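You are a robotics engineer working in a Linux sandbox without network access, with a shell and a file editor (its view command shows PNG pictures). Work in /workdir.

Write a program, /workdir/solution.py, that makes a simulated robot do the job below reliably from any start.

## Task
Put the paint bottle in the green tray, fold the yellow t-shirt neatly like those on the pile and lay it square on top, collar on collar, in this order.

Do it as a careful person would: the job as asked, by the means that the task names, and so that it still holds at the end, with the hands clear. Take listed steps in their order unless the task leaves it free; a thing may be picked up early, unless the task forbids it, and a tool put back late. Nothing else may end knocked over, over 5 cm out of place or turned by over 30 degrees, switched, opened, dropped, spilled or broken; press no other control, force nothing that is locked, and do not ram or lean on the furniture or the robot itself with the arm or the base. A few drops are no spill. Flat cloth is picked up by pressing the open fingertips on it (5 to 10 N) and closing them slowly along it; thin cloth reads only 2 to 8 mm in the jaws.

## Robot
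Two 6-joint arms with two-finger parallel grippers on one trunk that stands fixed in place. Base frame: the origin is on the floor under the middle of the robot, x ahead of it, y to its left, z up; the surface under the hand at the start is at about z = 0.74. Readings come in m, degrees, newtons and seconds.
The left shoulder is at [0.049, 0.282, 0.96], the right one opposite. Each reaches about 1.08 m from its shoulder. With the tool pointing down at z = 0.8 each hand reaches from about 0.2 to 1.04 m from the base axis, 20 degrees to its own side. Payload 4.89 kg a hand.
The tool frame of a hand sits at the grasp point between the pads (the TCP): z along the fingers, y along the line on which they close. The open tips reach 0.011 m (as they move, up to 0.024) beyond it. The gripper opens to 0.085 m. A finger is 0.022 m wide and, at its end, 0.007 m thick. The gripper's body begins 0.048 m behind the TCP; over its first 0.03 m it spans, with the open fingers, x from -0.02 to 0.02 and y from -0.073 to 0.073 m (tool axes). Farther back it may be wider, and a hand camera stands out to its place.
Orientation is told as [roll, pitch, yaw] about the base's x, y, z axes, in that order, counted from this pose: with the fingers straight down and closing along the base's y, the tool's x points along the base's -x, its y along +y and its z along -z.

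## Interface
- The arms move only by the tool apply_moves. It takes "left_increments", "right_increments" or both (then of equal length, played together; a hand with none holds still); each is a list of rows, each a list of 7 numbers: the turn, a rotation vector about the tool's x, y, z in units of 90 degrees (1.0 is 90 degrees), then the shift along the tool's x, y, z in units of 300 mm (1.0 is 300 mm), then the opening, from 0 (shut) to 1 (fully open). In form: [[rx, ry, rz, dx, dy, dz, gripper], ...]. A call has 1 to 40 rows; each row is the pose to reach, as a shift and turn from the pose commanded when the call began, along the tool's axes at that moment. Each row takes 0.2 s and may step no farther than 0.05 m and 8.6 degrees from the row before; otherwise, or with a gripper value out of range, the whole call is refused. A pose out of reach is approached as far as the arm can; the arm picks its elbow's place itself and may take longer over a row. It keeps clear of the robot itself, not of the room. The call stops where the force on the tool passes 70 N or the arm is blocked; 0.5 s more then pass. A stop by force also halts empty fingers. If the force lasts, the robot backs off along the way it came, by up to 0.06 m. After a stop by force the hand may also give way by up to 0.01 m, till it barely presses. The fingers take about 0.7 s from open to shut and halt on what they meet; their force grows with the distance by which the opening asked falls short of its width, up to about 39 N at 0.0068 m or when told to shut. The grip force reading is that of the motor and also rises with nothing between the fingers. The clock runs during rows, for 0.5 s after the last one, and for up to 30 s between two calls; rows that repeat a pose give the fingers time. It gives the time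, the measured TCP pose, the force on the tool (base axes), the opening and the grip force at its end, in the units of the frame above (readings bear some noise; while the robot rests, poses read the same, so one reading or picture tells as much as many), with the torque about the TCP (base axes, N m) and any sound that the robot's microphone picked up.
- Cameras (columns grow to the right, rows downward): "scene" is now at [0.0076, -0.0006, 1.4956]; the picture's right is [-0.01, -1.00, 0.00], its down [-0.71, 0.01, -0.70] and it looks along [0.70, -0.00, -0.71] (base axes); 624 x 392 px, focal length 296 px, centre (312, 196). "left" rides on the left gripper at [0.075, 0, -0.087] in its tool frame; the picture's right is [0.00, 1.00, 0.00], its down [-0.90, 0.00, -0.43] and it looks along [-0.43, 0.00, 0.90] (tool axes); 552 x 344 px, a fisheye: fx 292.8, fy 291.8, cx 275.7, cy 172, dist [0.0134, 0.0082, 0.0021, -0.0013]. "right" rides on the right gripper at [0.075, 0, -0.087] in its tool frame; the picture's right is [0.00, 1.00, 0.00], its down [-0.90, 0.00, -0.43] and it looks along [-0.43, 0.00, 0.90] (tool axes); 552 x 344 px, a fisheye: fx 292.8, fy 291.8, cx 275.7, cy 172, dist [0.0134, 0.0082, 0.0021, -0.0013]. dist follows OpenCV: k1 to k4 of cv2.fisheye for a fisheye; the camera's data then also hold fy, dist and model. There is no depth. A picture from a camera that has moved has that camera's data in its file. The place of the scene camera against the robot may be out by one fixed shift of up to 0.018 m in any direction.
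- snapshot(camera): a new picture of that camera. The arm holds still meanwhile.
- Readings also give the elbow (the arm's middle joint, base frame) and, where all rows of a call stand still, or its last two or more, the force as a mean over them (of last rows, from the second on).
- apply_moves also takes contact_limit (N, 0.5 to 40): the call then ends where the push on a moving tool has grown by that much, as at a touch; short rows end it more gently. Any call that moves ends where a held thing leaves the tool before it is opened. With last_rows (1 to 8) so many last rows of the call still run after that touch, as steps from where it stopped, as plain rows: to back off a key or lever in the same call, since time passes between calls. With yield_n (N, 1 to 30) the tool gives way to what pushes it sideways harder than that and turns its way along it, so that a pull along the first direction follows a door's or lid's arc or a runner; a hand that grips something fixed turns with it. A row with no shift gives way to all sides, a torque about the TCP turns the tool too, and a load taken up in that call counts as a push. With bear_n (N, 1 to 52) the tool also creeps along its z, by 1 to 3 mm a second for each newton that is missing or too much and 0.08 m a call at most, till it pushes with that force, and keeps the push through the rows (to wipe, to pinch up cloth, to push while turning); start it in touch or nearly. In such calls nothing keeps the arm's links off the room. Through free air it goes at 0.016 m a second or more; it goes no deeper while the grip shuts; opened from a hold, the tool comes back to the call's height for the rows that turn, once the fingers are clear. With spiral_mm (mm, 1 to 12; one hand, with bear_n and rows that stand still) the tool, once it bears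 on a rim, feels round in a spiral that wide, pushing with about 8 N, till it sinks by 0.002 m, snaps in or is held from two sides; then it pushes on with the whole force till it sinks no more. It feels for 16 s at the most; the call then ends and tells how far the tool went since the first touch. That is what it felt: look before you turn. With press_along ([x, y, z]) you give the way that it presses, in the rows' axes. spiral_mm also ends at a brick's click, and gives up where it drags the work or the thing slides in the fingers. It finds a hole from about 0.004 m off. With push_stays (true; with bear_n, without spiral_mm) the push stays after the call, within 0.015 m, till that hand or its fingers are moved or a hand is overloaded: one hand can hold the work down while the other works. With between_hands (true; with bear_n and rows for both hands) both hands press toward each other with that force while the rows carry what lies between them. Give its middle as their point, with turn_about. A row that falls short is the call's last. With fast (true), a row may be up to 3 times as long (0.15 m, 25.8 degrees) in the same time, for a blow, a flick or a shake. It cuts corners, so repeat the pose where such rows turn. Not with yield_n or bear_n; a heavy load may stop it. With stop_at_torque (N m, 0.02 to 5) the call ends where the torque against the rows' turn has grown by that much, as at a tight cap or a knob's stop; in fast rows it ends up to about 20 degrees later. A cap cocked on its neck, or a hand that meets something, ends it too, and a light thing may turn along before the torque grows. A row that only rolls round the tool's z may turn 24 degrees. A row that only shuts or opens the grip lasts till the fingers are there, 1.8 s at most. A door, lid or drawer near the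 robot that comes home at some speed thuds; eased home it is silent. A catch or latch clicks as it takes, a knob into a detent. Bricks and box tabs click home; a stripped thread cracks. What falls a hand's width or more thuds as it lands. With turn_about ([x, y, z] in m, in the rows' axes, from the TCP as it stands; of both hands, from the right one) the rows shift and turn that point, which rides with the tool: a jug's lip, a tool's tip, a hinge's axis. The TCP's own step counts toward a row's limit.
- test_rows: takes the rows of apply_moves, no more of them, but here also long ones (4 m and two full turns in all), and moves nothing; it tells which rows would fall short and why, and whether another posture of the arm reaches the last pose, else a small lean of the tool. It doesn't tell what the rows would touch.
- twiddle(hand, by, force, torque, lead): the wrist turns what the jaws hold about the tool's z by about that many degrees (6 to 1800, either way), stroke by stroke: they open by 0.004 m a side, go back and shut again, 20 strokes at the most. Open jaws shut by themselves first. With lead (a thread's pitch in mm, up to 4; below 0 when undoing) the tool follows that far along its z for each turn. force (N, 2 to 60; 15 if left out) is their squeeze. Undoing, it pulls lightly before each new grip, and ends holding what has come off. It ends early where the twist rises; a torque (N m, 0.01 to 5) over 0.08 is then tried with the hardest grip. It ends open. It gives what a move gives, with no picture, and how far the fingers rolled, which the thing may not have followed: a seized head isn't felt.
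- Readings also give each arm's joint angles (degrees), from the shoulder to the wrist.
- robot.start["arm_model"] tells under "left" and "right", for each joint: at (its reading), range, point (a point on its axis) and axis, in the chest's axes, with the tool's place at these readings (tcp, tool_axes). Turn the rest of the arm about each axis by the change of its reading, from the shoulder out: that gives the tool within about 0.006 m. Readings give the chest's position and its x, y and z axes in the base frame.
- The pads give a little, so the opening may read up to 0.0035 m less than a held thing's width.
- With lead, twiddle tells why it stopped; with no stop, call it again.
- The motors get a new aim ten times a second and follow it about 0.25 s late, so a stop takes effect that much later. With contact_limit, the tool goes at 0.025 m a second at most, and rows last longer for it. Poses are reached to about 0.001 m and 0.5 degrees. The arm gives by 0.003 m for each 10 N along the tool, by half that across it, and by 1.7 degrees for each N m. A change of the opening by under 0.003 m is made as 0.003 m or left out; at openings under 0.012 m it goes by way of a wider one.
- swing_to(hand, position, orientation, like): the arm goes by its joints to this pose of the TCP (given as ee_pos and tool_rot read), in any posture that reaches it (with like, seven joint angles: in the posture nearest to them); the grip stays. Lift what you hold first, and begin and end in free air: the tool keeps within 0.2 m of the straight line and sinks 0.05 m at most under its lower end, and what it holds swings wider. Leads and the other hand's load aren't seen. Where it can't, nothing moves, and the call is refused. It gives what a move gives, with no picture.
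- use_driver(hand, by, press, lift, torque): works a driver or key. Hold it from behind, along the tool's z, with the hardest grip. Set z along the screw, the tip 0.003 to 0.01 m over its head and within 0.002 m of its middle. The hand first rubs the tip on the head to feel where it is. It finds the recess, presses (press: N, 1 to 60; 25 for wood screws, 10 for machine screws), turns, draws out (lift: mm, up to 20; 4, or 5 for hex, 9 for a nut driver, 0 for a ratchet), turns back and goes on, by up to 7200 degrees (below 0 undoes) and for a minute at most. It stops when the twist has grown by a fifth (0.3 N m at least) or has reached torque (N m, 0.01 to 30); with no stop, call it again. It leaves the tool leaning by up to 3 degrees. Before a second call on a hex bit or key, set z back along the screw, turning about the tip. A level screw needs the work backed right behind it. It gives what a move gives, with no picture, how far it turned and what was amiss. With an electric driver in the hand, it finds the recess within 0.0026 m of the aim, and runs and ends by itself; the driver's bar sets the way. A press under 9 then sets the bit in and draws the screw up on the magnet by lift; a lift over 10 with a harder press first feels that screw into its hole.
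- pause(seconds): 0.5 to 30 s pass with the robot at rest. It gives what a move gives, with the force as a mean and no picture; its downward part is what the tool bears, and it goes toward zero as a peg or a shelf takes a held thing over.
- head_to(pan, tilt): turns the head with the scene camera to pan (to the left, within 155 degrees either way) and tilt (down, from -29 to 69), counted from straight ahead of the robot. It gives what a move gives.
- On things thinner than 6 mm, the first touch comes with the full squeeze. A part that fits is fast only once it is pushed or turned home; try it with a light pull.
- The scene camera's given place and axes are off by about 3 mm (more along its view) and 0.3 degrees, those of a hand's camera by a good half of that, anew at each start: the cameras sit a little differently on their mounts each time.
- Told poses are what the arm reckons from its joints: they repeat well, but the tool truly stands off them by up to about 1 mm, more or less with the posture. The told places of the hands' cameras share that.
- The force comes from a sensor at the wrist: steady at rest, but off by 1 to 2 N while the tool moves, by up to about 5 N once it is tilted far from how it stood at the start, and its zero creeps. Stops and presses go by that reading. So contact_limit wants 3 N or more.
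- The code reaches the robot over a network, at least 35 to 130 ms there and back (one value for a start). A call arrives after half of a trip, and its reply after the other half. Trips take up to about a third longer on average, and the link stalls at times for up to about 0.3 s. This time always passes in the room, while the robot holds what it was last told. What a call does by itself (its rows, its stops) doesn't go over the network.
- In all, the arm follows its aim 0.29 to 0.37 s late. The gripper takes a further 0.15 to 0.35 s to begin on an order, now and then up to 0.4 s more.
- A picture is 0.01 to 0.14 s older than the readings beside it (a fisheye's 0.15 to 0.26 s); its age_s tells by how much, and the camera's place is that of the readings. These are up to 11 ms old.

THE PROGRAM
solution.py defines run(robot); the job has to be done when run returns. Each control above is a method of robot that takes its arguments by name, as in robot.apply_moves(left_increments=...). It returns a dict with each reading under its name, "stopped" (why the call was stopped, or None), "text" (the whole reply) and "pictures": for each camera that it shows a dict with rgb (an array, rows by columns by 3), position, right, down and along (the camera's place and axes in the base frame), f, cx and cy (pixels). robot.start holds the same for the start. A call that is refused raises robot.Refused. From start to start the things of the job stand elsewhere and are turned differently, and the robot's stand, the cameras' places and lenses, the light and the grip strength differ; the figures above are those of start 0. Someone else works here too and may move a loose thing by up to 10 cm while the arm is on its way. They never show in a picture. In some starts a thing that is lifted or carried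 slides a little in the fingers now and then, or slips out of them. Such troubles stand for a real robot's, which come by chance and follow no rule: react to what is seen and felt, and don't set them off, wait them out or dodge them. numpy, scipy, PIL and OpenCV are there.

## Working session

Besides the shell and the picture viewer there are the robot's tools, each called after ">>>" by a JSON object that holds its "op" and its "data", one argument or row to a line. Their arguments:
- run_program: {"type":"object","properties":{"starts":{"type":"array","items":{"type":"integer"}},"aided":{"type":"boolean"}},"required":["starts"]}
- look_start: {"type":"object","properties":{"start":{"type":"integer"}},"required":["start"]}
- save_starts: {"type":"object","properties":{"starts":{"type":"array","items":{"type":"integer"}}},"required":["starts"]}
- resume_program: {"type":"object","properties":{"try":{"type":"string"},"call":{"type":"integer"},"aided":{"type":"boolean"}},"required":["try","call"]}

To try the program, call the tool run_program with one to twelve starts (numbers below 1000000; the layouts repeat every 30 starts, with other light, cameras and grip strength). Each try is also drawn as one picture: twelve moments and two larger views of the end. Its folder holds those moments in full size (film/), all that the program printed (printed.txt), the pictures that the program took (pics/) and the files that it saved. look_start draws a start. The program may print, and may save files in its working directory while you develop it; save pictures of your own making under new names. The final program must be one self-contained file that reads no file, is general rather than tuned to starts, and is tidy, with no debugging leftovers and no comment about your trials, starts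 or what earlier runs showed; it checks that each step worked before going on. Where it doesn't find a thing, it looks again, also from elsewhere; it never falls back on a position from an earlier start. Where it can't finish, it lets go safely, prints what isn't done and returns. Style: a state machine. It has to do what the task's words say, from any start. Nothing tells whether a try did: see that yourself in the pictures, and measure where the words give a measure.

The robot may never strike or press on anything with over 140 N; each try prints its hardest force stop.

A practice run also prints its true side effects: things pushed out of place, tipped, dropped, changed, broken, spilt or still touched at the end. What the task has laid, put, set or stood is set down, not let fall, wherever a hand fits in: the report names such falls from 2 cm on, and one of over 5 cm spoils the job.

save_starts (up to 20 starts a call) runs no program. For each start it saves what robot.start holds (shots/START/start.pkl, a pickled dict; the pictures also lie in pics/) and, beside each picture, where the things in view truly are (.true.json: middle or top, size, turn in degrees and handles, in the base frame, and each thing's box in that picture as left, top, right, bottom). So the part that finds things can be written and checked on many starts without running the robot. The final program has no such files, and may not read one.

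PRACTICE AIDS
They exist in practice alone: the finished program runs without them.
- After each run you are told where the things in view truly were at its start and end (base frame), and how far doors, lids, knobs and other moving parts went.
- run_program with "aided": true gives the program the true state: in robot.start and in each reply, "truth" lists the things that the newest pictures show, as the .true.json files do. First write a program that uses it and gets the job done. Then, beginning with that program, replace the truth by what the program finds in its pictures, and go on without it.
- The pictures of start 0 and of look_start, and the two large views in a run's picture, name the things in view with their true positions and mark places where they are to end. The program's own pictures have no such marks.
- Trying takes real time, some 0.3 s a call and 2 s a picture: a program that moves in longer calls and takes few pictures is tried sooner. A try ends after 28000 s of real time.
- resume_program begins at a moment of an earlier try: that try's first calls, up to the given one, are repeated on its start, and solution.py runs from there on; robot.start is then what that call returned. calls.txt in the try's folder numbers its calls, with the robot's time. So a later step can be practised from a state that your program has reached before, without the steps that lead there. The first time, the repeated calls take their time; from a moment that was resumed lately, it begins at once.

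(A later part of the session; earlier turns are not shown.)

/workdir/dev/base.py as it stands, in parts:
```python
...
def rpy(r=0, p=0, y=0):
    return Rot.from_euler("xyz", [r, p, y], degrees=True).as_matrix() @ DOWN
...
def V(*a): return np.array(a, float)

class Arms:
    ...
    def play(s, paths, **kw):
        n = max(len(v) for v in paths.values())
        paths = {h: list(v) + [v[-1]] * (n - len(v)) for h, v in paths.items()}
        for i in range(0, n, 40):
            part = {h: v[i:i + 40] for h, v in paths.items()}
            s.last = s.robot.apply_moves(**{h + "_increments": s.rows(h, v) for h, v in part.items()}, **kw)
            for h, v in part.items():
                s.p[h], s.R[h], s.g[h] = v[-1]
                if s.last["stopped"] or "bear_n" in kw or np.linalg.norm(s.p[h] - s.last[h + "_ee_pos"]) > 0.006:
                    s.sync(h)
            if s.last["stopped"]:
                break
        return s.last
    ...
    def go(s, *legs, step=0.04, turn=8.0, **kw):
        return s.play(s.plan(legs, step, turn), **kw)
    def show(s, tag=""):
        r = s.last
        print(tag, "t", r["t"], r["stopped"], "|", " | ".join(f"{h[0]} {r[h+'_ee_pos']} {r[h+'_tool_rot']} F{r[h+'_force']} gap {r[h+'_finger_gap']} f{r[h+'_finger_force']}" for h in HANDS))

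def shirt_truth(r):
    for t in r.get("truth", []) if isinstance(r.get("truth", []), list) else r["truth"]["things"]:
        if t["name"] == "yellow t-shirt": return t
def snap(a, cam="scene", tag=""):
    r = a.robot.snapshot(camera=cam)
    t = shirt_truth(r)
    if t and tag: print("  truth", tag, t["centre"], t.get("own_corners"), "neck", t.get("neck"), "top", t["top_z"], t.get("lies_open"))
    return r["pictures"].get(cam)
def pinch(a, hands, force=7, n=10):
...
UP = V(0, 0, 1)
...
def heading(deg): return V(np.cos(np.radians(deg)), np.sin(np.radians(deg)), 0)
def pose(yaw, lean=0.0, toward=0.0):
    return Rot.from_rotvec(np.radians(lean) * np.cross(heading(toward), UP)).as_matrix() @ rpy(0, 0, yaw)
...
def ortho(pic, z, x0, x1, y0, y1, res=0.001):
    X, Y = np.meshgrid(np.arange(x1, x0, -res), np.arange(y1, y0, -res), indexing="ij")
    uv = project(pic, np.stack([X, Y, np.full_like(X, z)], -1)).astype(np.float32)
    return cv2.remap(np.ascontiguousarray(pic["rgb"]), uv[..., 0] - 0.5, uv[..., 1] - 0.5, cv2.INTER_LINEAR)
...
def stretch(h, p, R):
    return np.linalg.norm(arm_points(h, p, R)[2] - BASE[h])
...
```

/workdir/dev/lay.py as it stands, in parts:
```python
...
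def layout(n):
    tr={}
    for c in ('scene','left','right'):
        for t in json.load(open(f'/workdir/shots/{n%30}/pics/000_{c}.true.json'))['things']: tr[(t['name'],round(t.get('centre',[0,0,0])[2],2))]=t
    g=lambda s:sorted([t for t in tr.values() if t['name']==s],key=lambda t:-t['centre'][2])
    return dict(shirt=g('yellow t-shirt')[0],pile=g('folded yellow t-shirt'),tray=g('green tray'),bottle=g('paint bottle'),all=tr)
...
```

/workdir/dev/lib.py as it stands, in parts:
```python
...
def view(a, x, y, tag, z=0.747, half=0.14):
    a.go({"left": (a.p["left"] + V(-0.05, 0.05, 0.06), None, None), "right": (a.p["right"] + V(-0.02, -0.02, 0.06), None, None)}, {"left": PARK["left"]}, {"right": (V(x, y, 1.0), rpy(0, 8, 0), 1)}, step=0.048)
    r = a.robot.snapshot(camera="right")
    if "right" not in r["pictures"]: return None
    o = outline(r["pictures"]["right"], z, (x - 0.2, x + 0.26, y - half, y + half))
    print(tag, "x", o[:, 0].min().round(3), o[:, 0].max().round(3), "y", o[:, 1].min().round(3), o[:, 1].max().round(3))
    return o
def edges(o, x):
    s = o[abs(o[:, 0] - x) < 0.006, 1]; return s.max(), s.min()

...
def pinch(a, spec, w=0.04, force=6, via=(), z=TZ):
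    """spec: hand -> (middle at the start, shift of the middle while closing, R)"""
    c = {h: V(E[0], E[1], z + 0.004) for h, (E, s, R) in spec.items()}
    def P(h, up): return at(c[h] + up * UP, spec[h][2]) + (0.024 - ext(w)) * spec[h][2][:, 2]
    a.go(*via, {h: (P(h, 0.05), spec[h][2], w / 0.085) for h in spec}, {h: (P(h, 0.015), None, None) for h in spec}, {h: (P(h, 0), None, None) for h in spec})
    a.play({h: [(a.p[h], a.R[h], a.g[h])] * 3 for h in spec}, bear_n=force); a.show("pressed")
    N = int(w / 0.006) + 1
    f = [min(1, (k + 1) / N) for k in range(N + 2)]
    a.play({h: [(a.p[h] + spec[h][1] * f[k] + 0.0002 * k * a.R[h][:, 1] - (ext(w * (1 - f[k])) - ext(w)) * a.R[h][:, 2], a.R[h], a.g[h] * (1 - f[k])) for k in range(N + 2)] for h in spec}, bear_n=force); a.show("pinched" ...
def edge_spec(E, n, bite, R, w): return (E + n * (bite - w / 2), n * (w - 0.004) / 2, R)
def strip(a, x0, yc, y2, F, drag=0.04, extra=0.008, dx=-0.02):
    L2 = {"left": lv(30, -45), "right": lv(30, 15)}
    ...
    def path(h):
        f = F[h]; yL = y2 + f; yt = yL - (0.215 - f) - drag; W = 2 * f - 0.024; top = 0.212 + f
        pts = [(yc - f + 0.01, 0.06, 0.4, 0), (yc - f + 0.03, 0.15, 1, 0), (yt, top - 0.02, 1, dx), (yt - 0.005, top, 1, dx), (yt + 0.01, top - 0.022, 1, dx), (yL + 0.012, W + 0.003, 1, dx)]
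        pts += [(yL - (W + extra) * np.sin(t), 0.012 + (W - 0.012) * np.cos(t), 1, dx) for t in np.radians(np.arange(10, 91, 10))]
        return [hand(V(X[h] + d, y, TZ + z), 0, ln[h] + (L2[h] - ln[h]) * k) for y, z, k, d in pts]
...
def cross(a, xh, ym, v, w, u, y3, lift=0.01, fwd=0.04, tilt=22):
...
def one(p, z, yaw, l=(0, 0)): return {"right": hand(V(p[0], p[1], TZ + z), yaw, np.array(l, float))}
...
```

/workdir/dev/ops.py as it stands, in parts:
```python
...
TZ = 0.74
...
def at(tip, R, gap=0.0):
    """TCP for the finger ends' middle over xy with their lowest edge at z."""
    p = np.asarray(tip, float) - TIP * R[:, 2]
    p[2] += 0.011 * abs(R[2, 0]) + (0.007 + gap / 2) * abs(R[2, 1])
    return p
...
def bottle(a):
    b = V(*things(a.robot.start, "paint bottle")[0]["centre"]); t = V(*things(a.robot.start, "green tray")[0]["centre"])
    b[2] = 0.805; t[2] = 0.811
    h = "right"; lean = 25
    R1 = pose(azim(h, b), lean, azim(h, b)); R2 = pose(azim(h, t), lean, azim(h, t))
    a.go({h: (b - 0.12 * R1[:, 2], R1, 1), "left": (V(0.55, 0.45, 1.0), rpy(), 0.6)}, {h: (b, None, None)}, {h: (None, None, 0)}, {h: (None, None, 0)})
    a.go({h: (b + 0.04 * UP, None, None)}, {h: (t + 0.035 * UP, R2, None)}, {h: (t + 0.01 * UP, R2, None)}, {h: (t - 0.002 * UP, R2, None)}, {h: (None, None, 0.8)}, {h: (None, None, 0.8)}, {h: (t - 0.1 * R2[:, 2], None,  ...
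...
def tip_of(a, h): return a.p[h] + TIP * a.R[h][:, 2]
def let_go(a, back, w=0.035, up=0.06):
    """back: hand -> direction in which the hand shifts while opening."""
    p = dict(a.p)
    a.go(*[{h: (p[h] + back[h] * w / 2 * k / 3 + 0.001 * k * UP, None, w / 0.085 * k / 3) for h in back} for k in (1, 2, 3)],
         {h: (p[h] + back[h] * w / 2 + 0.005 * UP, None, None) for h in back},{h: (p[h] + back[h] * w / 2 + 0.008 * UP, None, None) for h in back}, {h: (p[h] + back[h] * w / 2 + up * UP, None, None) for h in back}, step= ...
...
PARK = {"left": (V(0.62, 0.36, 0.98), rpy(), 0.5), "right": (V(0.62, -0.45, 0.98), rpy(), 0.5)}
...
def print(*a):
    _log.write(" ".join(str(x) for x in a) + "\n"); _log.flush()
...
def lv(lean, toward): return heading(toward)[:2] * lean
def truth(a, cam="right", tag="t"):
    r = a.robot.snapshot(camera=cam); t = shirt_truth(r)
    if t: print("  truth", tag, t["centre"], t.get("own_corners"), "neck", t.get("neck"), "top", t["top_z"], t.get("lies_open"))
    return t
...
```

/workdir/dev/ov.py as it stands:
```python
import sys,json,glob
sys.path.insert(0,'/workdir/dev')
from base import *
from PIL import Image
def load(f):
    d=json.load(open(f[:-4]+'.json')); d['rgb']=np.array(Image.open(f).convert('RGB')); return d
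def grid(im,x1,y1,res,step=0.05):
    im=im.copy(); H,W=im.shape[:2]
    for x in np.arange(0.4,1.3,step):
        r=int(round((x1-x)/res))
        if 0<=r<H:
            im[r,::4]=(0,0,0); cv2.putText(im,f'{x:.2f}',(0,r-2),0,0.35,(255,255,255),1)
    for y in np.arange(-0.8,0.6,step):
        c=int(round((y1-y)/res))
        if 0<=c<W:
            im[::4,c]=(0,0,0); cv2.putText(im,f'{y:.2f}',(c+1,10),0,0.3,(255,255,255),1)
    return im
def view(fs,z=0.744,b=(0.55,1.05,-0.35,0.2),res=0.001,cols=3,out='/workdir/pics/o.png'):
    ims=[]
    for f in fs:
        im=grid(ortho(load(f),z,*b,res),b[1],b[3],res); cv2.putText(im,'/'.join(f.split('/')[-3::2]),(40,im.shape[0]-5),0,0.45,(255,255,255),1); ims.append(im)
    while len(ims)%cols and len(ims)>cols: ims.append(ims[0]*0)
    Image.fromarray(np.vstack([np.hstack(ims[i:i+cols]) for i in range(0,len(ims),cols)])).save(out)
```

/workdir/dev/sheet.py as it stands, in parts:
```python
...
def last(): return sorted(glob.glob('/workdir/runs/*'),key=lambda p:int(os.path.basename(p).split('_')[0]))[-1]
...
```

View /workdir/pics/a.png

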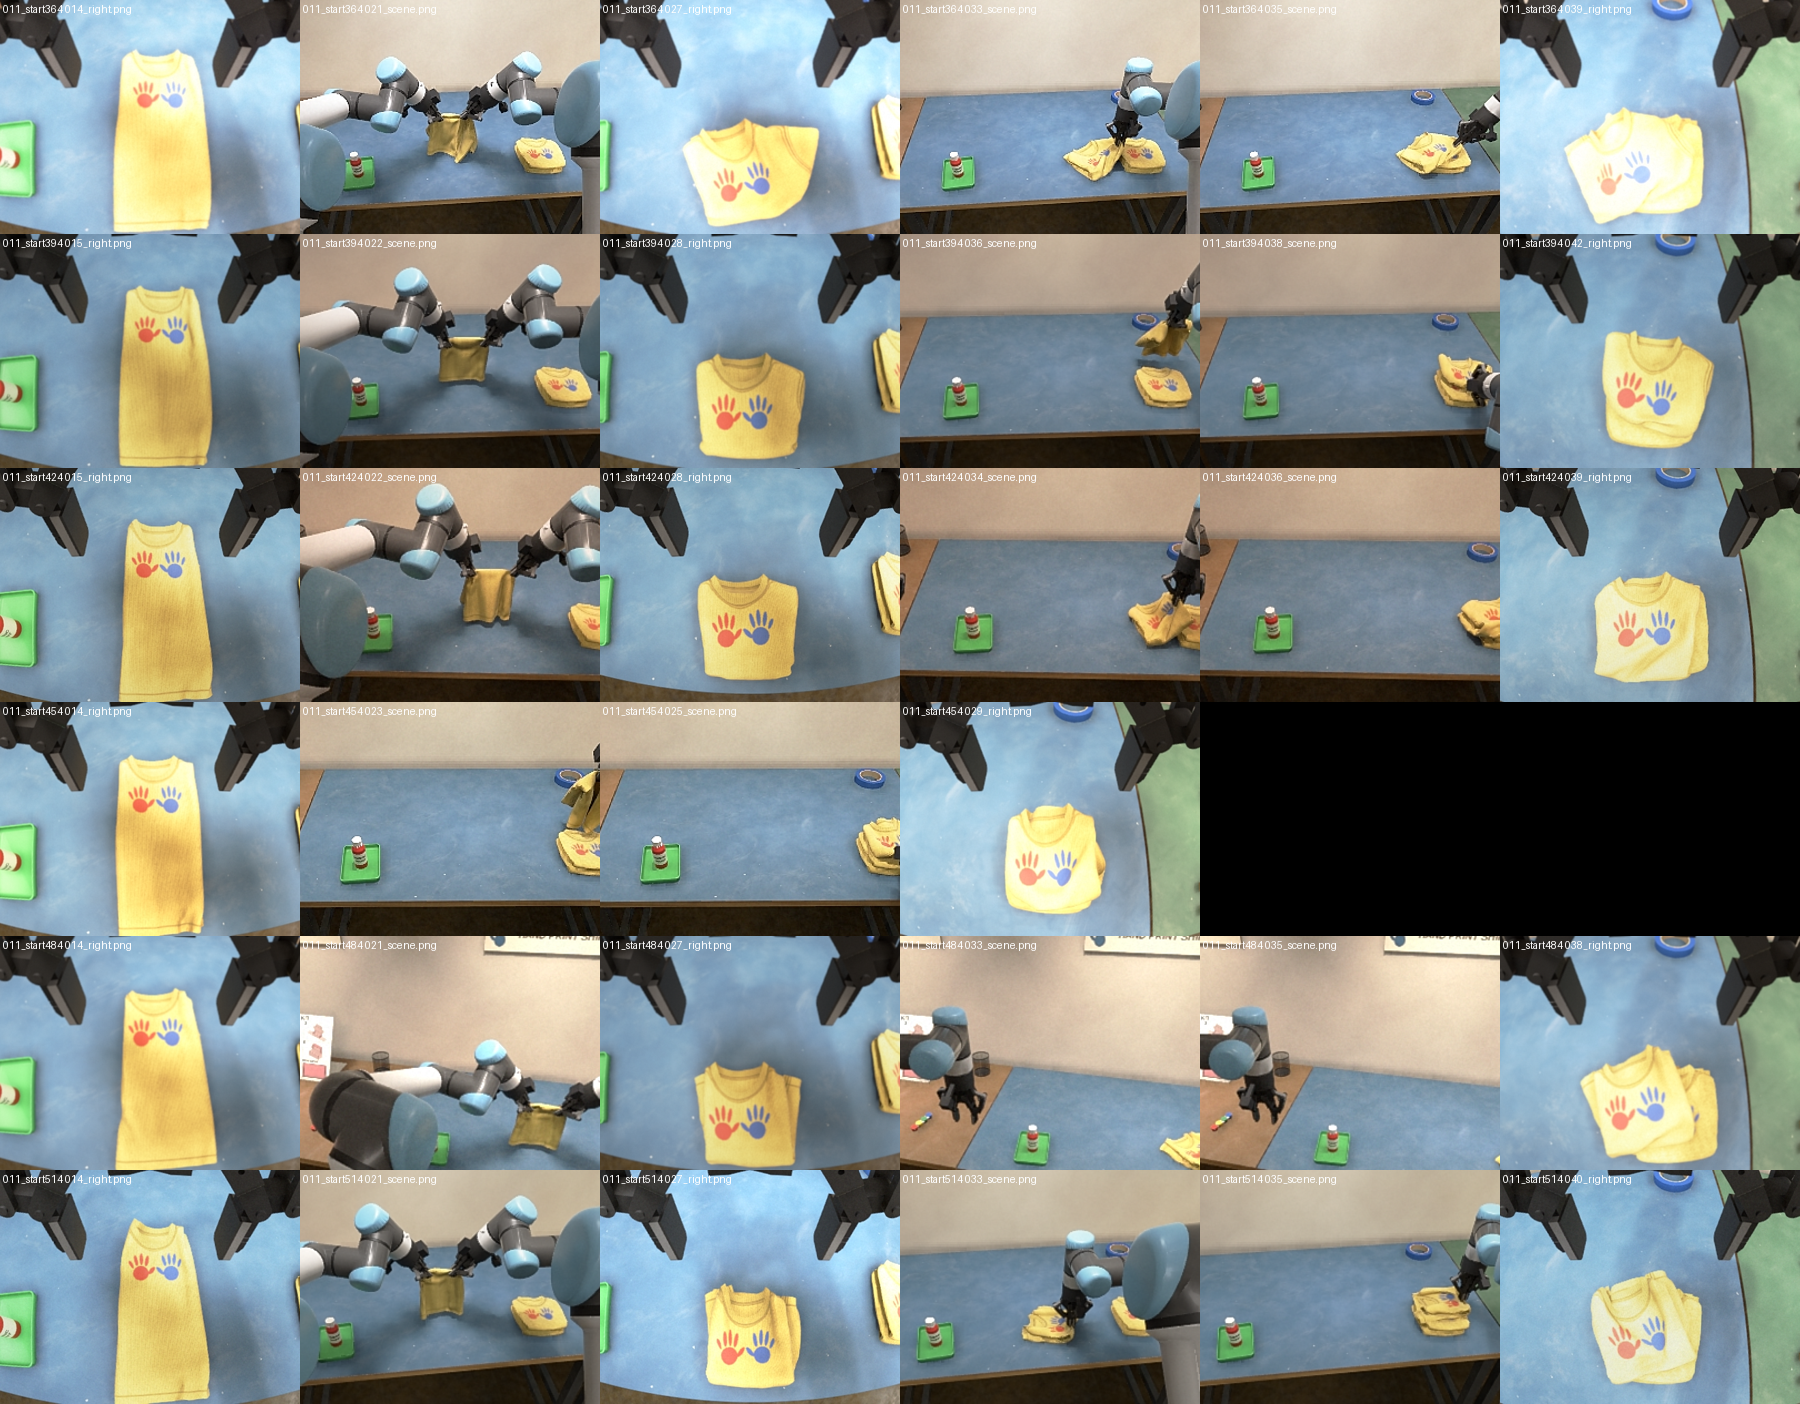

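```bash
cd /workdir; cat > dev/top.py <<'E'
import sys,glob,os,json,re
sys.path.insert(0,'/workdir/dev')
from ov import *
def tile(f,c,z,half=0.14,res=0.0007,rect=None):
    im=ortho(load(f),z,c[0]-half,c[0]+half,c[1]-half,c[1]+half,res).copy()
    g=im.astype(float); im=np.clip(255*(g/255)**1.5,0,255).astype(np.uint8)
    psi=rect if rect is not None else 0
    d=heading(psi)[:2]; l=heading(psi+90)[:2]
    for k,col in ((0,(255,0,255)),(0.025,(0,255,255))):
        P=np.array([a*(0.089+k)*d+b*(0.0815+k)*l for a,b in ((1,1),(1,-1),(-1,-1),(-1,1))])
        cv2.polylines(im,[np.stack([(half-P[:,1])/res,(half-P[:,0])/res],1).astype(np.int32)],True,col,1)
    cv2.putText(im,'/'.join(f.split('/')[-3::2]),(5,im.shape[0]-5),0,0.45,(255,255,255),1)
    return im
def sheet(ims,cols,out='/workdir/pics/o.png'):
    while len(ims)%cols: ims.append(ims[0]*0)
    Image.fromarray(np.vstack([np.hstack(ims[i:i+cols]) for i in range(0,len(ims),cols)])).save(out)
E
python3 - <<'E'
import sys; sys.path.insert(0,'/workdir/dev')
from top import *
R='/workdir/runs/011_start'
ims=[tile(R+'394/pics/028_right.png',(0.75,-0.147),0.752),tile(R+'424/pics/028_right.png',(0.75,-0.141),0.752),tile(R+'514/pics/027_right.png',(0.75,-0.15),0.752),
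tile(R+'394/pics/042_right.png',(0.808,-0.48),0.793,rect=-2),tile(R+'424/pics/039_right.png',(0.811,-0.497),0.79,rect=3),tile(R+'454/pics/029_right.png',(0.808,-0.48),0.795,rect=-2)]
sheet(ims,3)
E
cat runs/011_start454/log.txt | cut -c1-300 | tail -5; cat runs/011_start424/calls.txt
```

```text
real 276.12545824050903
pressed t 47.0 None | l [0.6188, 0.3599, 0.9791] [0.2, -0.3, -0.1] F[0.3, 0.3, 0.0] gap 0.0426 f0.0 | r [0.8246, -0.0891, 0.7546] [-0.7, 0.2, 89.7] F[0.7, -0.2, 6.0] gap 0.0859 f1.0
pinched t 57.5 None | l [0.6188, 0.3599, 0.979] [0.2, -0.3, -0.1] F[0.1, 0.0, -0.3] gap 0.0426 f0.1 | r [0.822, -0.0889, 0.7692] [-0.4, -0.1, 89.9] F[2.9, 0.8, 6.5] gap 0.0076 f8.8
  truth end [0.806, -0.484, 0.799] [[0.889, -0.454, 0.782], [0.859, -0.487, 0.781], [0.821, -0.445, 0.8], [0.812, -0.525, 0.794]] neck [0.885, -0.466, 0.815] top 0.823 0.25
real 602.9758758544922
1 5.0 s apply_moves
2 10.8 s apply_moves
3 17.6 s apply_moves
4 19.0 s apply_moves
5 33.1 s apply_moves
6 41.3 s apply_moves
7 43.7 s apply_moves
8 47.9 s apply_moves
9 48.0 s snapshot
10 52.8 s apply_moves
11 54.2 s apply_moves
12 62.4 s apply_moves
13 65.8 s apply_moves
14 65.9 s snapshot
15 69.3 s apply_moves
16 71.7 s apply_moves
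17 77.9 s apply_moves
18 77.9 s snapshot
19 80.3 s apply_moves
20 81.7 s apply_moves
21 85.1 s apply_moves
22 88.7 s apply_moves
23 88.8 s snapshot
24 91.7 s apply_moves
25 91.8 s snapshot
26 94.2 s apply_moves
27 95.8 s apply_moves
28 95.9 s snapshot
```

View /workdir/pics/o.png

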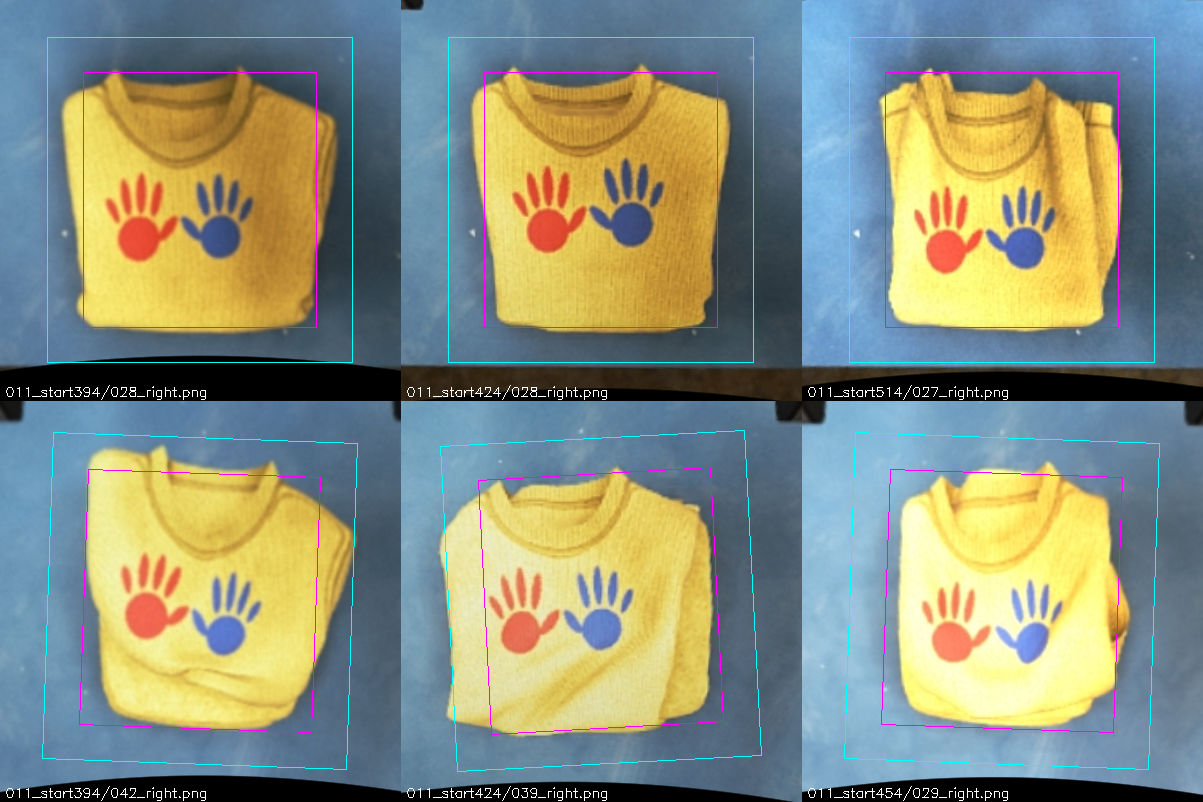

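```bash
cd /workdir
cat > dev/p9.py <<'E'
def nextvar():
    q = open("/workdir/dev/var.txt").read().split(); open("/workdir/dev/var.txt", "w").write(" ".join(q[1:] + q[:1])); return q[0]
def run(robot):
    a = Arms(robot); var = nextvar(); print("var", var); t0 = time.time()
    C = V(0.808, -0.48, 0.78); psi = -2; d = heading(psi); l = heading(psi + 90)
    xf = 0.657; yr = -0.222; ym = -0.141
    watch = {"left": (V(0.70, -0.05, 0.95), pose(-90, 45, -90), 1)}
    if var[0] == "S":
        back = float(var[1:])
        pinch(a, {"right": edge_spec(V(xf + 0.087, yr, 0), V(0, 1, 0), 0.032, pose(0, 10, 0), 0.052)}, w=0.052)
        T = tip_of(a, "right"); G = C - 0.002 * d; L = 0.135
        def o(p, z, b): return one(p, z, psi, lv(10, psi) + lv(b, psi - 90))
        a.go(o(T, 0.03, back / 2), o(T + 0.04 * l, 0.1, back), o(T + 0.08 * l, L + 0.02, back), o(T + 0.06 * l, L + 0.07, back), o(G + 0.1 * l, L + 0.07, back), step=0.02)
        a.go(watch); snap(a, "left"); snap(a, "right")
        a.go(o(G + 0.095 * l, L + 0.04, back), o(G + 0.02 * l, L - 0.025, back), step=0.02); snap(a, "left")
        a.go(o(G - 0.04 * l, 0.07, min(0, back)), o(G - 0.058 * l, 0.058, -30), step=0.02); snap(a, "left")
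        let_go(a, {"right": -1.3 * l + 0.6 * UP}, w=0.04)
    else:
        back = float(var[1:])
        pinch(a, {"right": edge_spec(V(xf, ym, 0), V(1, 0, 0), 0.03, pose(90), 0.05)}, w=0.05)
        T = tip_of(a, "right"); L = 0.152
        def o(p, z, b): return one(p, z, 90 + psi, lv(-b, psi))
        a.go(o(T, 0.03, back / 2), o(T + 0.04 * d, 0.11, back), o(T + 0.08 * d, L + 0.02, back), o(T + 0.06 * d, L + 0.07, back), o(C - 0.05 * d, L + 0.07, 10), o(C + 0.095 * d, L + 0.06, 0), step=0.02)
        a.go(watch); snap(a, "left"); snap(a, "right")
        a.go(o(C + 0.095 * d, L + 0.04, 0), o(C + 0.02 * d, L - 0.025, 12), step=0.02); snap(a, "left")
        a.go(o(C - 0.048 * d, 0.07, 0), o(C - 0.066 * d, 0.058, -30), step=0.02); snap(a, "left")
        let_go(a, {"right": -1.3 * d + 0.6 * UP}, w=0.04)
    a.go({"right": (C + V(0.02, 0, 0.22), rpy(0, 5, 0), 1), "left": PARK["left"]}); truth(a, "right", "end")
    print("real", time.time() - t0)
E
cat dev/base.py dev/ops.py dev/lib.py dev/p9.py > solution.py; echo "S40 S0 F40" > dev/var.txt; python3 dev/fake.py 364 364 364; cat dev/var.txt
```

```text
start 364
  t 25.099999999999955
start 364
  t 24.699999999999957
start 364
  call 4 line [271, 61, 34] clear (0.262, 0) stretch {'right': (0.857, 11)}
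  t 28.099999999999945
S40 S0 F40
```

```bash
cd /workdir; sed -i 's/o(C - 0.05 \* d, L + 0.07, 10), o(C + 0.095 \* d, L + 0.06, 0)/o(C - 0.05 * d, L + 0.07, 5), o(C + 0.095 * d, L + 0.06, -5)/; s/a.go(o(C + 0.095 \* d, L + 0.04, 0)/a.go(o(C + 0.095 * d, L + 0.04, -4)/; s/o(T + 0.08 \* d, L + 0.02, back), o(T + 0.06 \* d, L + 0.07, back)/o(T + 0.06 * d, L + 0.02, back), o(T + 0.02 * d, L + 0.07, back)/' dev/p9.py; cat dev/base.py dev/ops.py dev/lib.py dev/p9.py > solution.py; echo "S40 S0 F40" > dev/var.txt; python3 dev/fake.py 364 364 364; cat dev/var.txt
```

```text
start 364
  t 25.099999999999955
start 364
  t 24.699999999999957
start 364
  call 4 line [271, 61, 34] clear (0.262, 0) stretch {'right': (0.839, 11)}
  t 28.79999999999994
S40 S0 F40
```

>>> {"op": "resume_program", "data": {
  "try": "011_start424",
  "call": 18,
  "aided": true
}}

```text
start 424: the program ran to its end; ended at 105 s after 14 calls; force stops 0; side effects: none; picture: runs/012_start424/film.png
truly, at the start (base frame, m): paint bottle middle [0.827, -0.309, 0.79], turned -105.0 degrees; green tray inside top [0.765, 0.2, 0.744], turned -85.0 degrees; yellow t-shirt middle [0.849, -0.075, 0.742], its own corners (two of the hem, then the upper outer ends) [[0.666, 0.059, 0.742], [0.666, -0.21, 0.745], [0.936, -0.285, 0.743], [0.937, 0.134, 0.743]], the middle of its top edge [1.01, -0.075, 0.742], 100% lying open; folded yellow t-shirt middle [0.808, -0.48, 0.77], turned -92.0 degrees; folded yellow t-shirt middle [0.804, -0.48, 0.75], turned -95.0 degrees; green tray middle [0.765, 0.2, 0.75], turned -85.0 degrees
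truly, at the end (base frame, m): paint bottle middle [0.764, 0.201, 0.794], turned -72.0 degrees; green tray inside top [0.765, 0.2, 0.744], turned -85.0 degrees; yellow t-shirt middle [0.802, -0.456, 0.782], its own corners (two of the hem, then the upper outer ends) [[0.849, -0.364, 0.742], [0.854, -0.538, 0.784], [0.864, -0.466, 0.785], [0.824, -0.377, 0.746]], the middle of its top edge [0.901, -0.477, 0.782], 41% lying open; folded yellow t-shirt middle [0.808, -0.48, 0.77], turned -92.0 degrees; folded yellow t-shirt middle [0.804, -0.48, 0.75], turned -95.0 degrees; green tray middle [0.765, 0.2, 0.75], turned -85.0 degrees; paint pot strip middle [0.81, 0.65, 0.748], turned -12.0 degrees
```

>>> {"op": "resume_program", "data": {
  "try": "011_start424",
  "call": 18,
  "aided": true
}}

```text
start 424: the program ran to its end; ended at 105 s after 14 calls; force stops 0; side effects: none; picture: runs/013_start424/film.png
truly, at the start (base frame, m): paint bottle middle [0.827, -0.309, 0.79], turned -105.0 degrees; green tray inside top [0.765, 0.2, 0.744], turned -85.0 degrees; yellow t-shirt middle [0.849, -0.075, 0.742], its own corners (two of the hem, then the upper outer ends) [[0.666, 0.059, 0.742], [0.666, -0.21, 0.745], [0.936, -0.285, 0.743], [0.937, 0.134, 0.743]], the middle of its top edge [1.01, -0.075, 0.742], 100% lying open; folded yellow t-shirt middle [0.808, -0.48, 0.77], turned -92.0 degrees; folded yellow t-shirt middle [0.804, -0.48, 0.75], turned -95.0 degrees; green tray middle [0.765, 0.2, 0.75], turned -85.0 degrees
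truly, at the end (base frame, m): paint bottle middle [0.764, 0.201, 0.794], turned -72.0 degrees; green tray inside top [0.765, 0.2, 0.744], turned -85.0 degrees; yellow t-shirt middle [0.8, -0.451, 0.783], its own corners (two of the hem, then the upper outer ends) [[0.84, -0.331, 0.741], [0.84, -0.509, 0.788], [0.86, -0.468, 0.783], [0.822, -0.356, 0.745]], the middle of its top edge [0.895, -0.474, 0.782], 40% lying open; folded yellow t-shirt middle [0.808, -0.482, 0.77], turned -92.0 degrees; folded yellow t-shirt middle [0.804, -0.481, 0.75], turned -95.0 degrees; green tray middle [0.765, 0.2, 0.75], turned -85.0 degrees; paint pot strip middle [0.81, 0.65, 0.748], turned -12.0 degrees
```

>>> {"op": "resume_program", "data": {
  "try": "011_start424",
  "call": 18,
  "aided": true
}}

```text
start 424: the program crashed; ended at 89 s after 5 calls; force stops 0; side effects: tee is still touched; picture: runs/014_start424/film.png
truly, at the start (base frame, m): paint bottle middle [0.827, -0.309, 0.79], turned -105.0 degrees; green tray inside top [0.765, 0.2, 0.744], turned -85.0 degrees; yellow t-shirt middle [0.849, -0.075, 0.742], its own corners (two of the hem, then the upper outer ends) [[0.666, 0.059, 0.742], [0.666, -0.21, 0.745], [0.936, -0.285, 0.743], [0.937, 0.134, 0.743]], the middle of its top edge [1.01, -0.075, 0.742], 100% lying open; folded yellow t-shirt middle [0.808, -0.48, 0.77], turned -92.0 degrees; folded yellow t-shirt middle [0.804, -0.48, 0.75], turned -95.0 degrees; green tray middle [0.765, 0.2, 0.75], turned -85.0 degrees
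truly, at the end (base frame, m): paint bottle middle [0.764, 0.201, 0.794], turned -72.0 degrees; green tray inside top [0.765, 0.2, 0.744], turned -85.0 degrees; yellow t-shirt middle [0.748, -0.132, 0.799], its own corners (two of the hem, then the upper outer ends) [[0.797, -0.079, 0.745], [0.764, -0.209, 0.747], [0.785, -0.118, 0.745], [0.751, -0.144, 0.748]], the middle of its top edge [0.817, -0.122, 0.742], 20% lying open; green tray middle [0.765, 0.2, 0.75], turned -85.0 degrees; folded yellow t-shirt middle [0.808, -0.48, 0.77], turned -92.0 degrees; folded yellow t-shirt middle [0.804, -0.48, 0.75], turned -95.0 degrees; paint pot strip middle [0.81, 0.65, 0.748], turned -12.0 degrees
Traceback (most recent call last):
  File "solution.py", line 271, in run
    a.go(o(T, 0.03, back / 2), o(T + 0.04 * d, 0.11, back), o(T + 0.06 * d, L + 0.02, back), o(T + 0.02 * d, L + 0.07, back), o(C - 0.05 * d, L + 0.07, 5), o(C + 0.095 * d, L + 0.06, -5), step=0.02)
    ~~~~^^^^^^^^^^^^^^^^^^^^^^^^^^^^^^^^^^^^^^^^^^^^^^^^^^^^^^^^^^^^^^^^^^^^^^^^^^^^^^^^^^^^^^^^^^^^^^^^^^^^^^^^^^^^^^^^^^^^^^^^^^^^^^^^^^^^^^^^^^^^^^^^^^^^^^^^^^^^^^^^^^^^^^^^^^^^^^^^^^^^^^^^^^^^^^
  File "solution.py", line 61, in go
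    return s.play(s.plan(legs, step, turn), **kw)
           ~~~~~~^^^^^^^^^^^^^^^^^^^^^^^^^^^^^^^^
  File "solution.py", line 34, in play
    s.last = s.robot.apply_moves(**{h + "_increments": s.rows(h, v) for h, v in part.items()}, **kw)
             ~~~~~~~~~~~~~~~~~~~^^^^^^^^^^^^^^^^^^^^^^^^^^^^^^^^^^^^^^^^^^^^^^^^^^^^^^^^^^^^^^^^^^^^
Refused: row 1 steps farther than a row can; nothing moved
```

```bash
cd /workdir; ls runs | tail -4; for r in $(ls -d runs/* | tail -3); do ls $r/pics | grep png | tr '\n' ' '; cat $r/log.txt | cut -c1-260 | grep -v pressed; done
```

```text
011_start514
012_start424
013_start424
014_start424
029_right.png 037_left.png 038_right.png 041_left.png 043_left.png 047_right.png var S40
pinched t 84.5 None | l [0.6212, 0.3596, 0.9791] [0.0, 0.3, 0.1] F[-0.6, 0.4, 0.0] gap 0.0428 f0.1 | r [0.7407, -0.1917, 0.7723] [-0.2, -10.4, -0.1] F[-0.1, -3.0, 6.1] gap 0.0067 f2.7
  truth end [0.802, -0.456, 0.782] [[0.849, -0.364, 0.742], [0.854, -0.538, 0.784], [0.864, -0.466, 0.785], [0.824, -0.377, 0.746]] neck [0.901, -0.477, 0.782] top 0.818 0.41
real 151.55800771713257
030_right.png 038_left.png 039_right.png 042_left.png 044_left.png 048_right.png var S0
pinched t 84.5 None | l [0.6206, 0.3598, 0.9791] [0.0, 0.3, 0.1] F[-0.5, 0.3, -0.2] gap 0.0428 f0.1 | r [0.7405, -0.1916, 0.7723] [-0.1, -10.4, -0.1] F[-0.3, -3.0, 6.6] gap 0.006 f6.1
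  truth end [0.8, -0.451, 0.783] [[0.84, -0.331, 0.741], [0.84, -0.509, 0.788], [0.86, -0.468, 0.783], [0.822, -0.356, 0.745]] neck [0.895, -0.474, 0.782] top 0.819 0.4
real 160.39179801940918
030_right.png var F40
pinched t 86.6 None | l [0.6206, 0.3598, 0.9791] [0.0, 0.3, 0.1] F[-0.3, 0.3, 0.4] gap 0.0428 f0.0 | r [0.6828, -0.1408, 0.7687] [-0.2, -0.1, 89.8] F[-1.7, -0.4, 5.1] gap 0.0025 f29.9
```

```bash
cd /workdir; python3 - <<'E'
from PIL import Image
import glob
rows=[sorted(glob.glob(f'/workdir/runs/{r}_start424/pics/*.png'))[1:] for r in ('012','013')]
im=Image.new('RGB',(5*400,2*344))
for j,fs in enumerate(rows):
    for i,f in enumerate(fs): im.paste(Image.open(f).rotate(180).crop((76,0,476,344)),(400*i,344*j))
im.save('/workdir/pics/a.png')
E
```

```text
(no output)
```

View /workdir/pics/a.png

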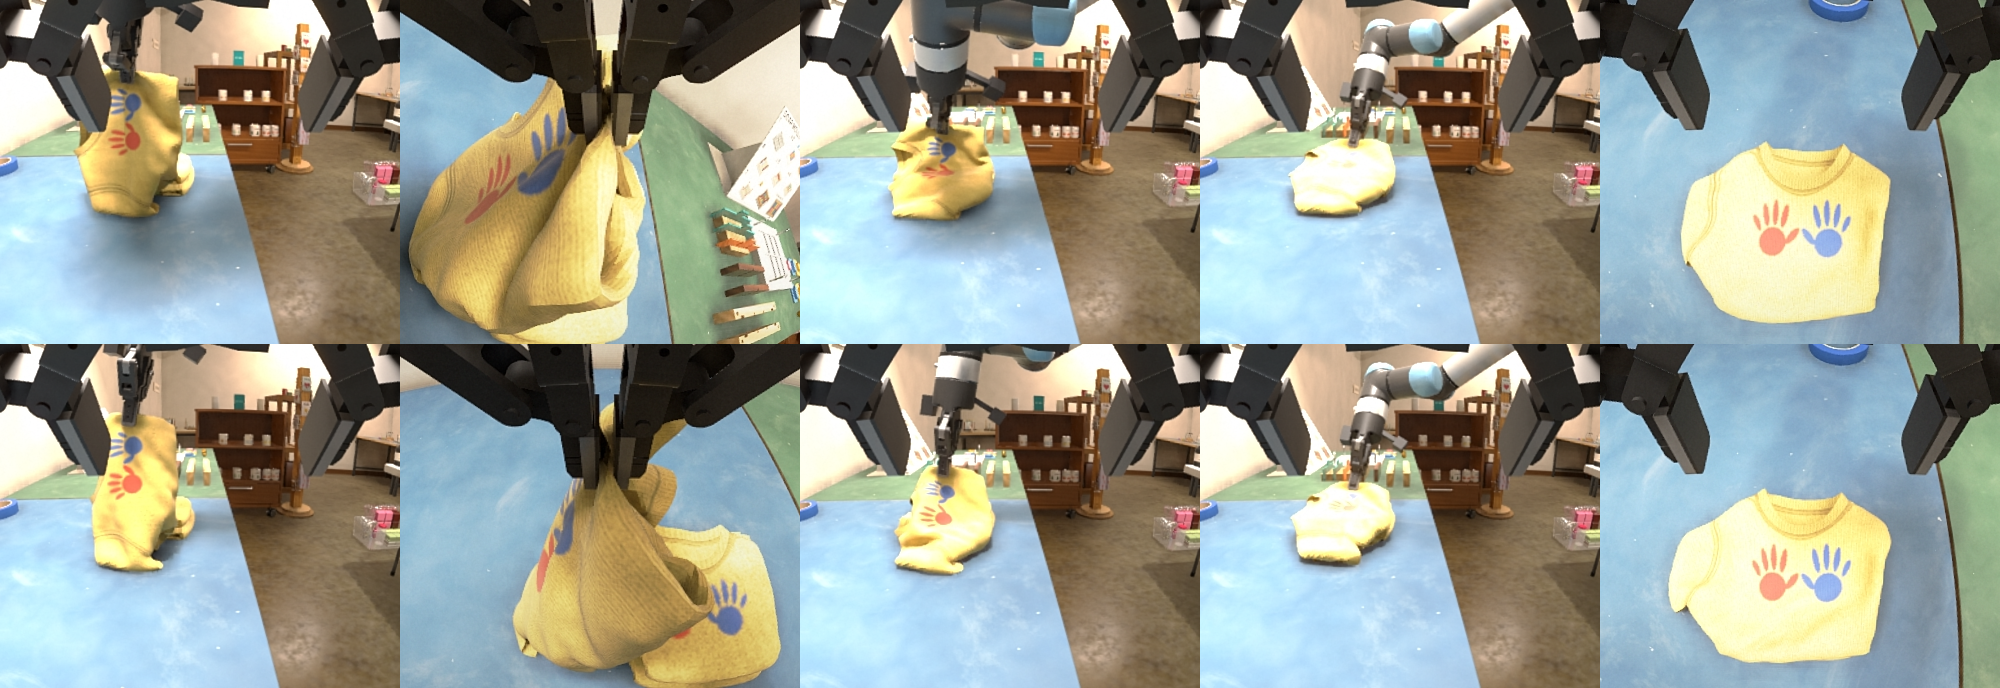

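```bash
cd /workdir
python3 - <<'E'
import sys; sys.path.insert(0,'/workdir/dev')
from lay import *
for n in (0,4,8,10,13,14,16,21,27,29):
    P=layout(n)['pile'][0]; C=V(*P['centre']); psi=(P['yaw']+90+180)%360-180; d=heading(psi)
    tip=C+0.095*d; tip[2]=0.78+0.15; out=[]
    for side,th in ((0,0),(1,45),(1,60),(-1,45),(-1,60)):
        for t in range(-30,91,5):
            R=Rot.from_rotvec(-np.radians(t)*heading(psi+90)).as_matrix()@pose(psi-90*(side or 1),th,psi+90*side)
            if stretch('right',tip-0.024*R[:,2],R)<0.812: break
        out.append(t)
    print(n,round(psi),out)
E
```

```text
0 22 [-15, 10, 35, -30, -30]
4 -2 [-5, 0, 0, -10, -15]
8 20 [0, 15, 35, -20, -30]
10 -23 [5, -5, -10, 20, 35]
13 19 [10, 30, 90, 0, -5]
14 22 [0, 30, 90, -25, -30]
16 8 [5, 15, 20, 5, 5]
21 27 [-5, 40, 90, -30, -30]
27 -4 [10, 20, 30, 15, 20]
29 -36 [-10, -30, -30, 15, 35]
```

```bash
cd /workdir; python3 - <<'E'
s=open('/workdir/dev/base.py').read()
s=s.replace('''if s.last["stopped"] or "bear_n" in kw or np.linalg.norm(s.p[h] - s.last[h + "_ee_pos"]) > 0.006:''','''if s.last["stopped"] or "bear_n" in kw or (i + 40 >= n and np.linalg.norm(s.p[h] - s.last[h + "_ee_pos"]) > 0.006):''')
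open('/workdir/dev/base.py','w').write(s)
s=open('/workdir/dev/lib.py').read()
s=s.replace('''for k in range(N + 2)] for h in spec}, bear_n=force); a.show("pinched")''','''for k in range(N + 2)] for h in spec}, bear_n=force); a.show("pinched")
    if a.last["stopped"]:
        a.play({h: [(a.p[h] + 0.0002 * k * a.R[h][:, 1], a.R[h], a.last[h + "_finger_gap"] / 0.085 * max(0, 1 - (k + 1) / 6)) for k in range(8)] for h in spec}, bear_n=force); a.show("pinched again")''')
s=s.replace('''    print(tag, "x",''','''    t = shirt_truth(r)
    if t: print("  truth", tag, t["centre"], t.get("own_corners"), "neck", t.get("neck"), "top", t["top_z"], t.get("lies_open"))
    print(tag, "x",''')
open('/workdir/dev/lib.py','w').write(s)
E
cat > dev/p10.py <<'E'
def carry(a, C, psi, L, th, back):
    d = heading(psi); T = tip_of(a, "right")
    def o(p, z, t, yaw=psi):
        R = Rot.from_rotvec(-np.radians(t) * heading(yaw + 90)).as_matrix() @ pose(yaw + 90, th, yaw - 90)
        return {"right": (at(V(p[0], p[1], TZ + z), R), R, None)}
    watch = {"left": (V(0.70, 0.0, 0.95), pose(-90, 45, -90), 1)}
    a.go(o(T, 0.03, -back / 2, 0), o(T - 0.02 * d, 0.1, -back, 0), o(T - 0.05 * d, L + 0.07, -back, 0), step=0.02); snap(a, "scene")
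    a.go(o(C - 0.05 * d, L + 0.07, -back / 2), o(C + 0.095 * d, L + 0.065, 0), step=0.025)
    a.go(watch); snap(a, "left"); snap(a, "scene")
    a.go(o(C + 0.095 * d, L + 0.04, 0), o(C + 0.02 * d, L - 0.025, -min(12, back)), step=0.02); snap(a, "left")
    a.go(o(C + (0.11 - L) * d, 0.075, 15), o(C + (0.086 - L) * d, 0.058, 45), step=0.02); snap(a, "left")
    p, R = a.p["right"], a.R["right"]
    a.go(*[{"right": (p - 0.004 * k * R[:, 2] - 0.003 * k * d, None, 0.12 * k)} for k in (1, 2, 3)], {"right": (p - 0.02 * R[:, 2] - 0.015 * d, None, None)}, {"right": (p - 0.06 * R[:, 2] - 0.03 * d + 0.02 * UP, None, None)}, {"right": (p - 0.06 * R[:, 2] - 0.03 * d + 0.1 * UP, None, None)}, step=0.02)
def run(robot):
    a = Arms(robot); var = int(os.getcwd().split("start")[-1]) // 30 % 6
    t0 = time.time()
    tr = shirt_truth(robot.start); x0 = tr["own_corners"][0][0]; yc = tr["centre"][1]
    C = V(0.808, -0.48, 0.78); psi = -2; d = heading(psi); l = heading(psi + 90)
    bottle(a)
    y2 = yc + 0.0
    strip(a, x0, yc, y2, dict(left=0.075, right=0.081) if var < 4 else dict(left=0.077, right=0.071))
    o = view(a, x0 + 0.14, y2, "strip"); print("real", time.time() - t0)
    if o is None: o = np.array([[x, y2 + s * 0.078] for x in np.arange(x0 - 0.02, x0 + 0.336, 0.001) for s in (-1, 1)])
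    xh = o[:, 0].min(); ym = np.mean(edges(o, xh + 0.17)); y3 = yc - 0.07
    th, back, w = [(0, 45, 0.085), (60, 0, 0.085), (60, 35, 0.085), (45, 35, 0.07), (0, 45, 0.05), (55, 35, 0.075)][var]
    R = pose(90, th, -90); off = -0.018 * np.tan(np.radians(th)) * 0.8
    a.go({"left": (V(0.5, 0.45, 1.0), rpy(), 1)})
    if var < 4:
        pinch(a, {"right": (V(xh + 0.175, ym + off, 0), V(0, 0, 0), R)}, w=w)
        carry(a, C, psi, 0.178 - w / 2, th, back)
    else:
        xe = cross(a, xh, ym, 0.055, 0.05, 0.17, y3, lift=-0.005, tilt=28)
        o = view(a, xe + 0.1, y3, "packet", z=0.752); print("real", time.time() - t0)
        if o is None: o = np.array([[x, y3 + s * 0.08] for x in np.arange(xe - 0.02, xe + 0.16, 0.001) for s in (-1, 1)])
        xf = o[:, 0].min(); ym = np.mean(edges(o, xf + 0.035)); bite = w - 0.02
        a.go({"left": (V(0.5, 0.45, 1.0), rpy(), 1)})
        pinch(a, {"right": edge_spec(V(xf, ym + off, 0), V(1, 0, 0), bite, R, w)}, w=w)
        carry(a, C, psi, 0.183 - bite, th, back)
    a.go({"right": (C + V(0.02, 0, 0.22), rpy(0, 5, 0), 1), "left": PARK["left"]}); truth(a, "right", "end")
    print("real", time.time() - t0)
E
cat dev/base.py dev/ops.py dev/lib.py dev/p10.py > solution.py; python3 dev/fake.py 544 574 604 634 664 694
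```

```text
start 544
  call 13 line [282, 259, 61, 34] clear (0.432, 0) stretch {'right': (0.919, 6)}
  call 14 line [282, 260, 61, 34] clear (0.443, 0) stretch {'right': (0.901, 0)}
  t 62.90000000000029
start 574
  call 10 line [281, 214, 61, 34] clear (0.351, 12) stretch {'right': (0.87, 7)}
  call 11 line [281, 215, 34] clear (0.361, 0) stretch {'right': (0.845, 2)}
  call 12 line [281, 218, 34] clear (0.35, 10) stretch {'right': (0.85, 14)}
  call 13 line [282, 259, 61, 34] clear (0.312, 11) stretch {'right': (0.849, 1)}
  call 14 line [282, 260, 61, 34] clear (0.329, 0) stretch {'right': (0.818, 0)}
  t 62.30000000000028
start 604
  call 10 line [281, 214, 61, 34] clear (0.351, 12) stretch {'right': (0.87, 7)}
  call 11 line [281, 215, 34] clear (0.361, 0) stretch {'right': (0.845, 2)}
  call 12 line [281, 218, 34] clear (0.35, 10) stretch {'right': (0.85, 14)}
  call 13 line [282, 259, 61, 34] clear (0.355, 0) stretch {'right': (0.924, 6)}
  call 14 line [282, 260, 61, 34] clear (0.377, 0) stretch {'right': (0.9, 0)}
  t 62.70000000000029
start 634
  call 10 line [281, 214, 61, 34] clear (0.365, 11) stretch {'right': (0.843, 7)}
  call 11 line [281, 215, 34] clear (0.372, 0) stretch {'right': (0.816, 2)}
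  call 12 line [281, 218, 34] clear (0.365, 13) stretch {'right': (0.819, 7)}
  call 13 line [282, 259, 61, 34] clear (0.373, 0) stretch {'right': (0.925, 6)}
  call 14 line [282, 260, 61, 34] clear (0.392, 0) stretch {'right': (0.906, 0)}
  t 62.10000000000028
start 664
  t 85.10000000000055
start 694
  t 85.30000000000055
```

```bash
cd /workdir; python3 - <<'E'
s=open('/workdir/dev/p10.py').read()
s=s.replace("pose(yaw + 90, th, yaw - 90)","pose(yaw - 90, th, yaw + 90)").replace("90 + psi","psi - 90")
s=s.replace("R = pose(90, th, -90); off = -0.018","R = pose(-90, th, 90); off = 0.018")
s=s.replace("o(T - 0.02 * d, 0.1, -back, 0), o(T - 0.05 * d, L + 0.07, -back, 0)","o(T + V(-0.04, -0.03, 0), 0.1, -back * 0.8, 0), o(V(0.70, -0.22), L + 0.05, -back, 0)")
s=s.replace("y2 = yc + 0.0","y2 = yc - (0.06 if var < 4 else 0)").replace("o(C - 0.05 * d, L + 0.07, -back / 2)","o(C - 0.07 * d, L + 0.07, -back / 2)")
open('/workdir/dev/p10.py','w').write(s)
E
cat dev/base.py dev/ops.py dev/lib.py dev/p10.py > solution.py; python3 dev/fake.py 544 574 604 634 664 694
```

```text
start 544
  call 13 line [282, 259, 61, 34] clear (0.446, 0) stretch {'right': (0.841, 7)}
  t 62.70000000000028
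start 574
  call 14 line [282, 260, 61, 34] clear (0.474, 0) stretch {'right': (0.816, 17)}
  t 62.50000000000028
start 604
  call 14 line [282, 260, 61, 34] clear (0.473, 0) stretch {'right': (0.816, 17)}
  t 62.90000000000028
start 634
  t 62.300000000000274
start 664
  t 84.70000000000054
start 694
  t 85.10000000000055
```

```bash
cd /workdir; sed -i 's/o(V(0.70, -0.22), L + 0.05/o(V(0.66, -0.24), L + 0.04/; s/o(T + V(-0.04, -0.03, 0), 0.1, -back \* 0.8, 0)/o(T + V(-0.05, -0.04, 0), 0.1, -back * 0.7, 0)/; s/o(C + 0.095 \* d, L + 0.065, 0)/o(C + 0.095 * d, L + 0.065, 3)/; s/o(C + 0.095 \* d, L + 0.04, 0)/o(C + 0.095 * d, L + 0.04, 2)/' dev/p10.py; cat dev/base.py dev/ops.py dev/lib.py dev/p10.py > solution.py; python3 dev/fake.py 544 574 604
```

```text
start 544
  call 13 line [282, 259, 61, 34] clear (0.446, 0) stretch {'right': (0.815, 2)}
  t 62.90000000000028
start 574
  t 62.70000000000028
start 604
  t 63.100000000000286
```

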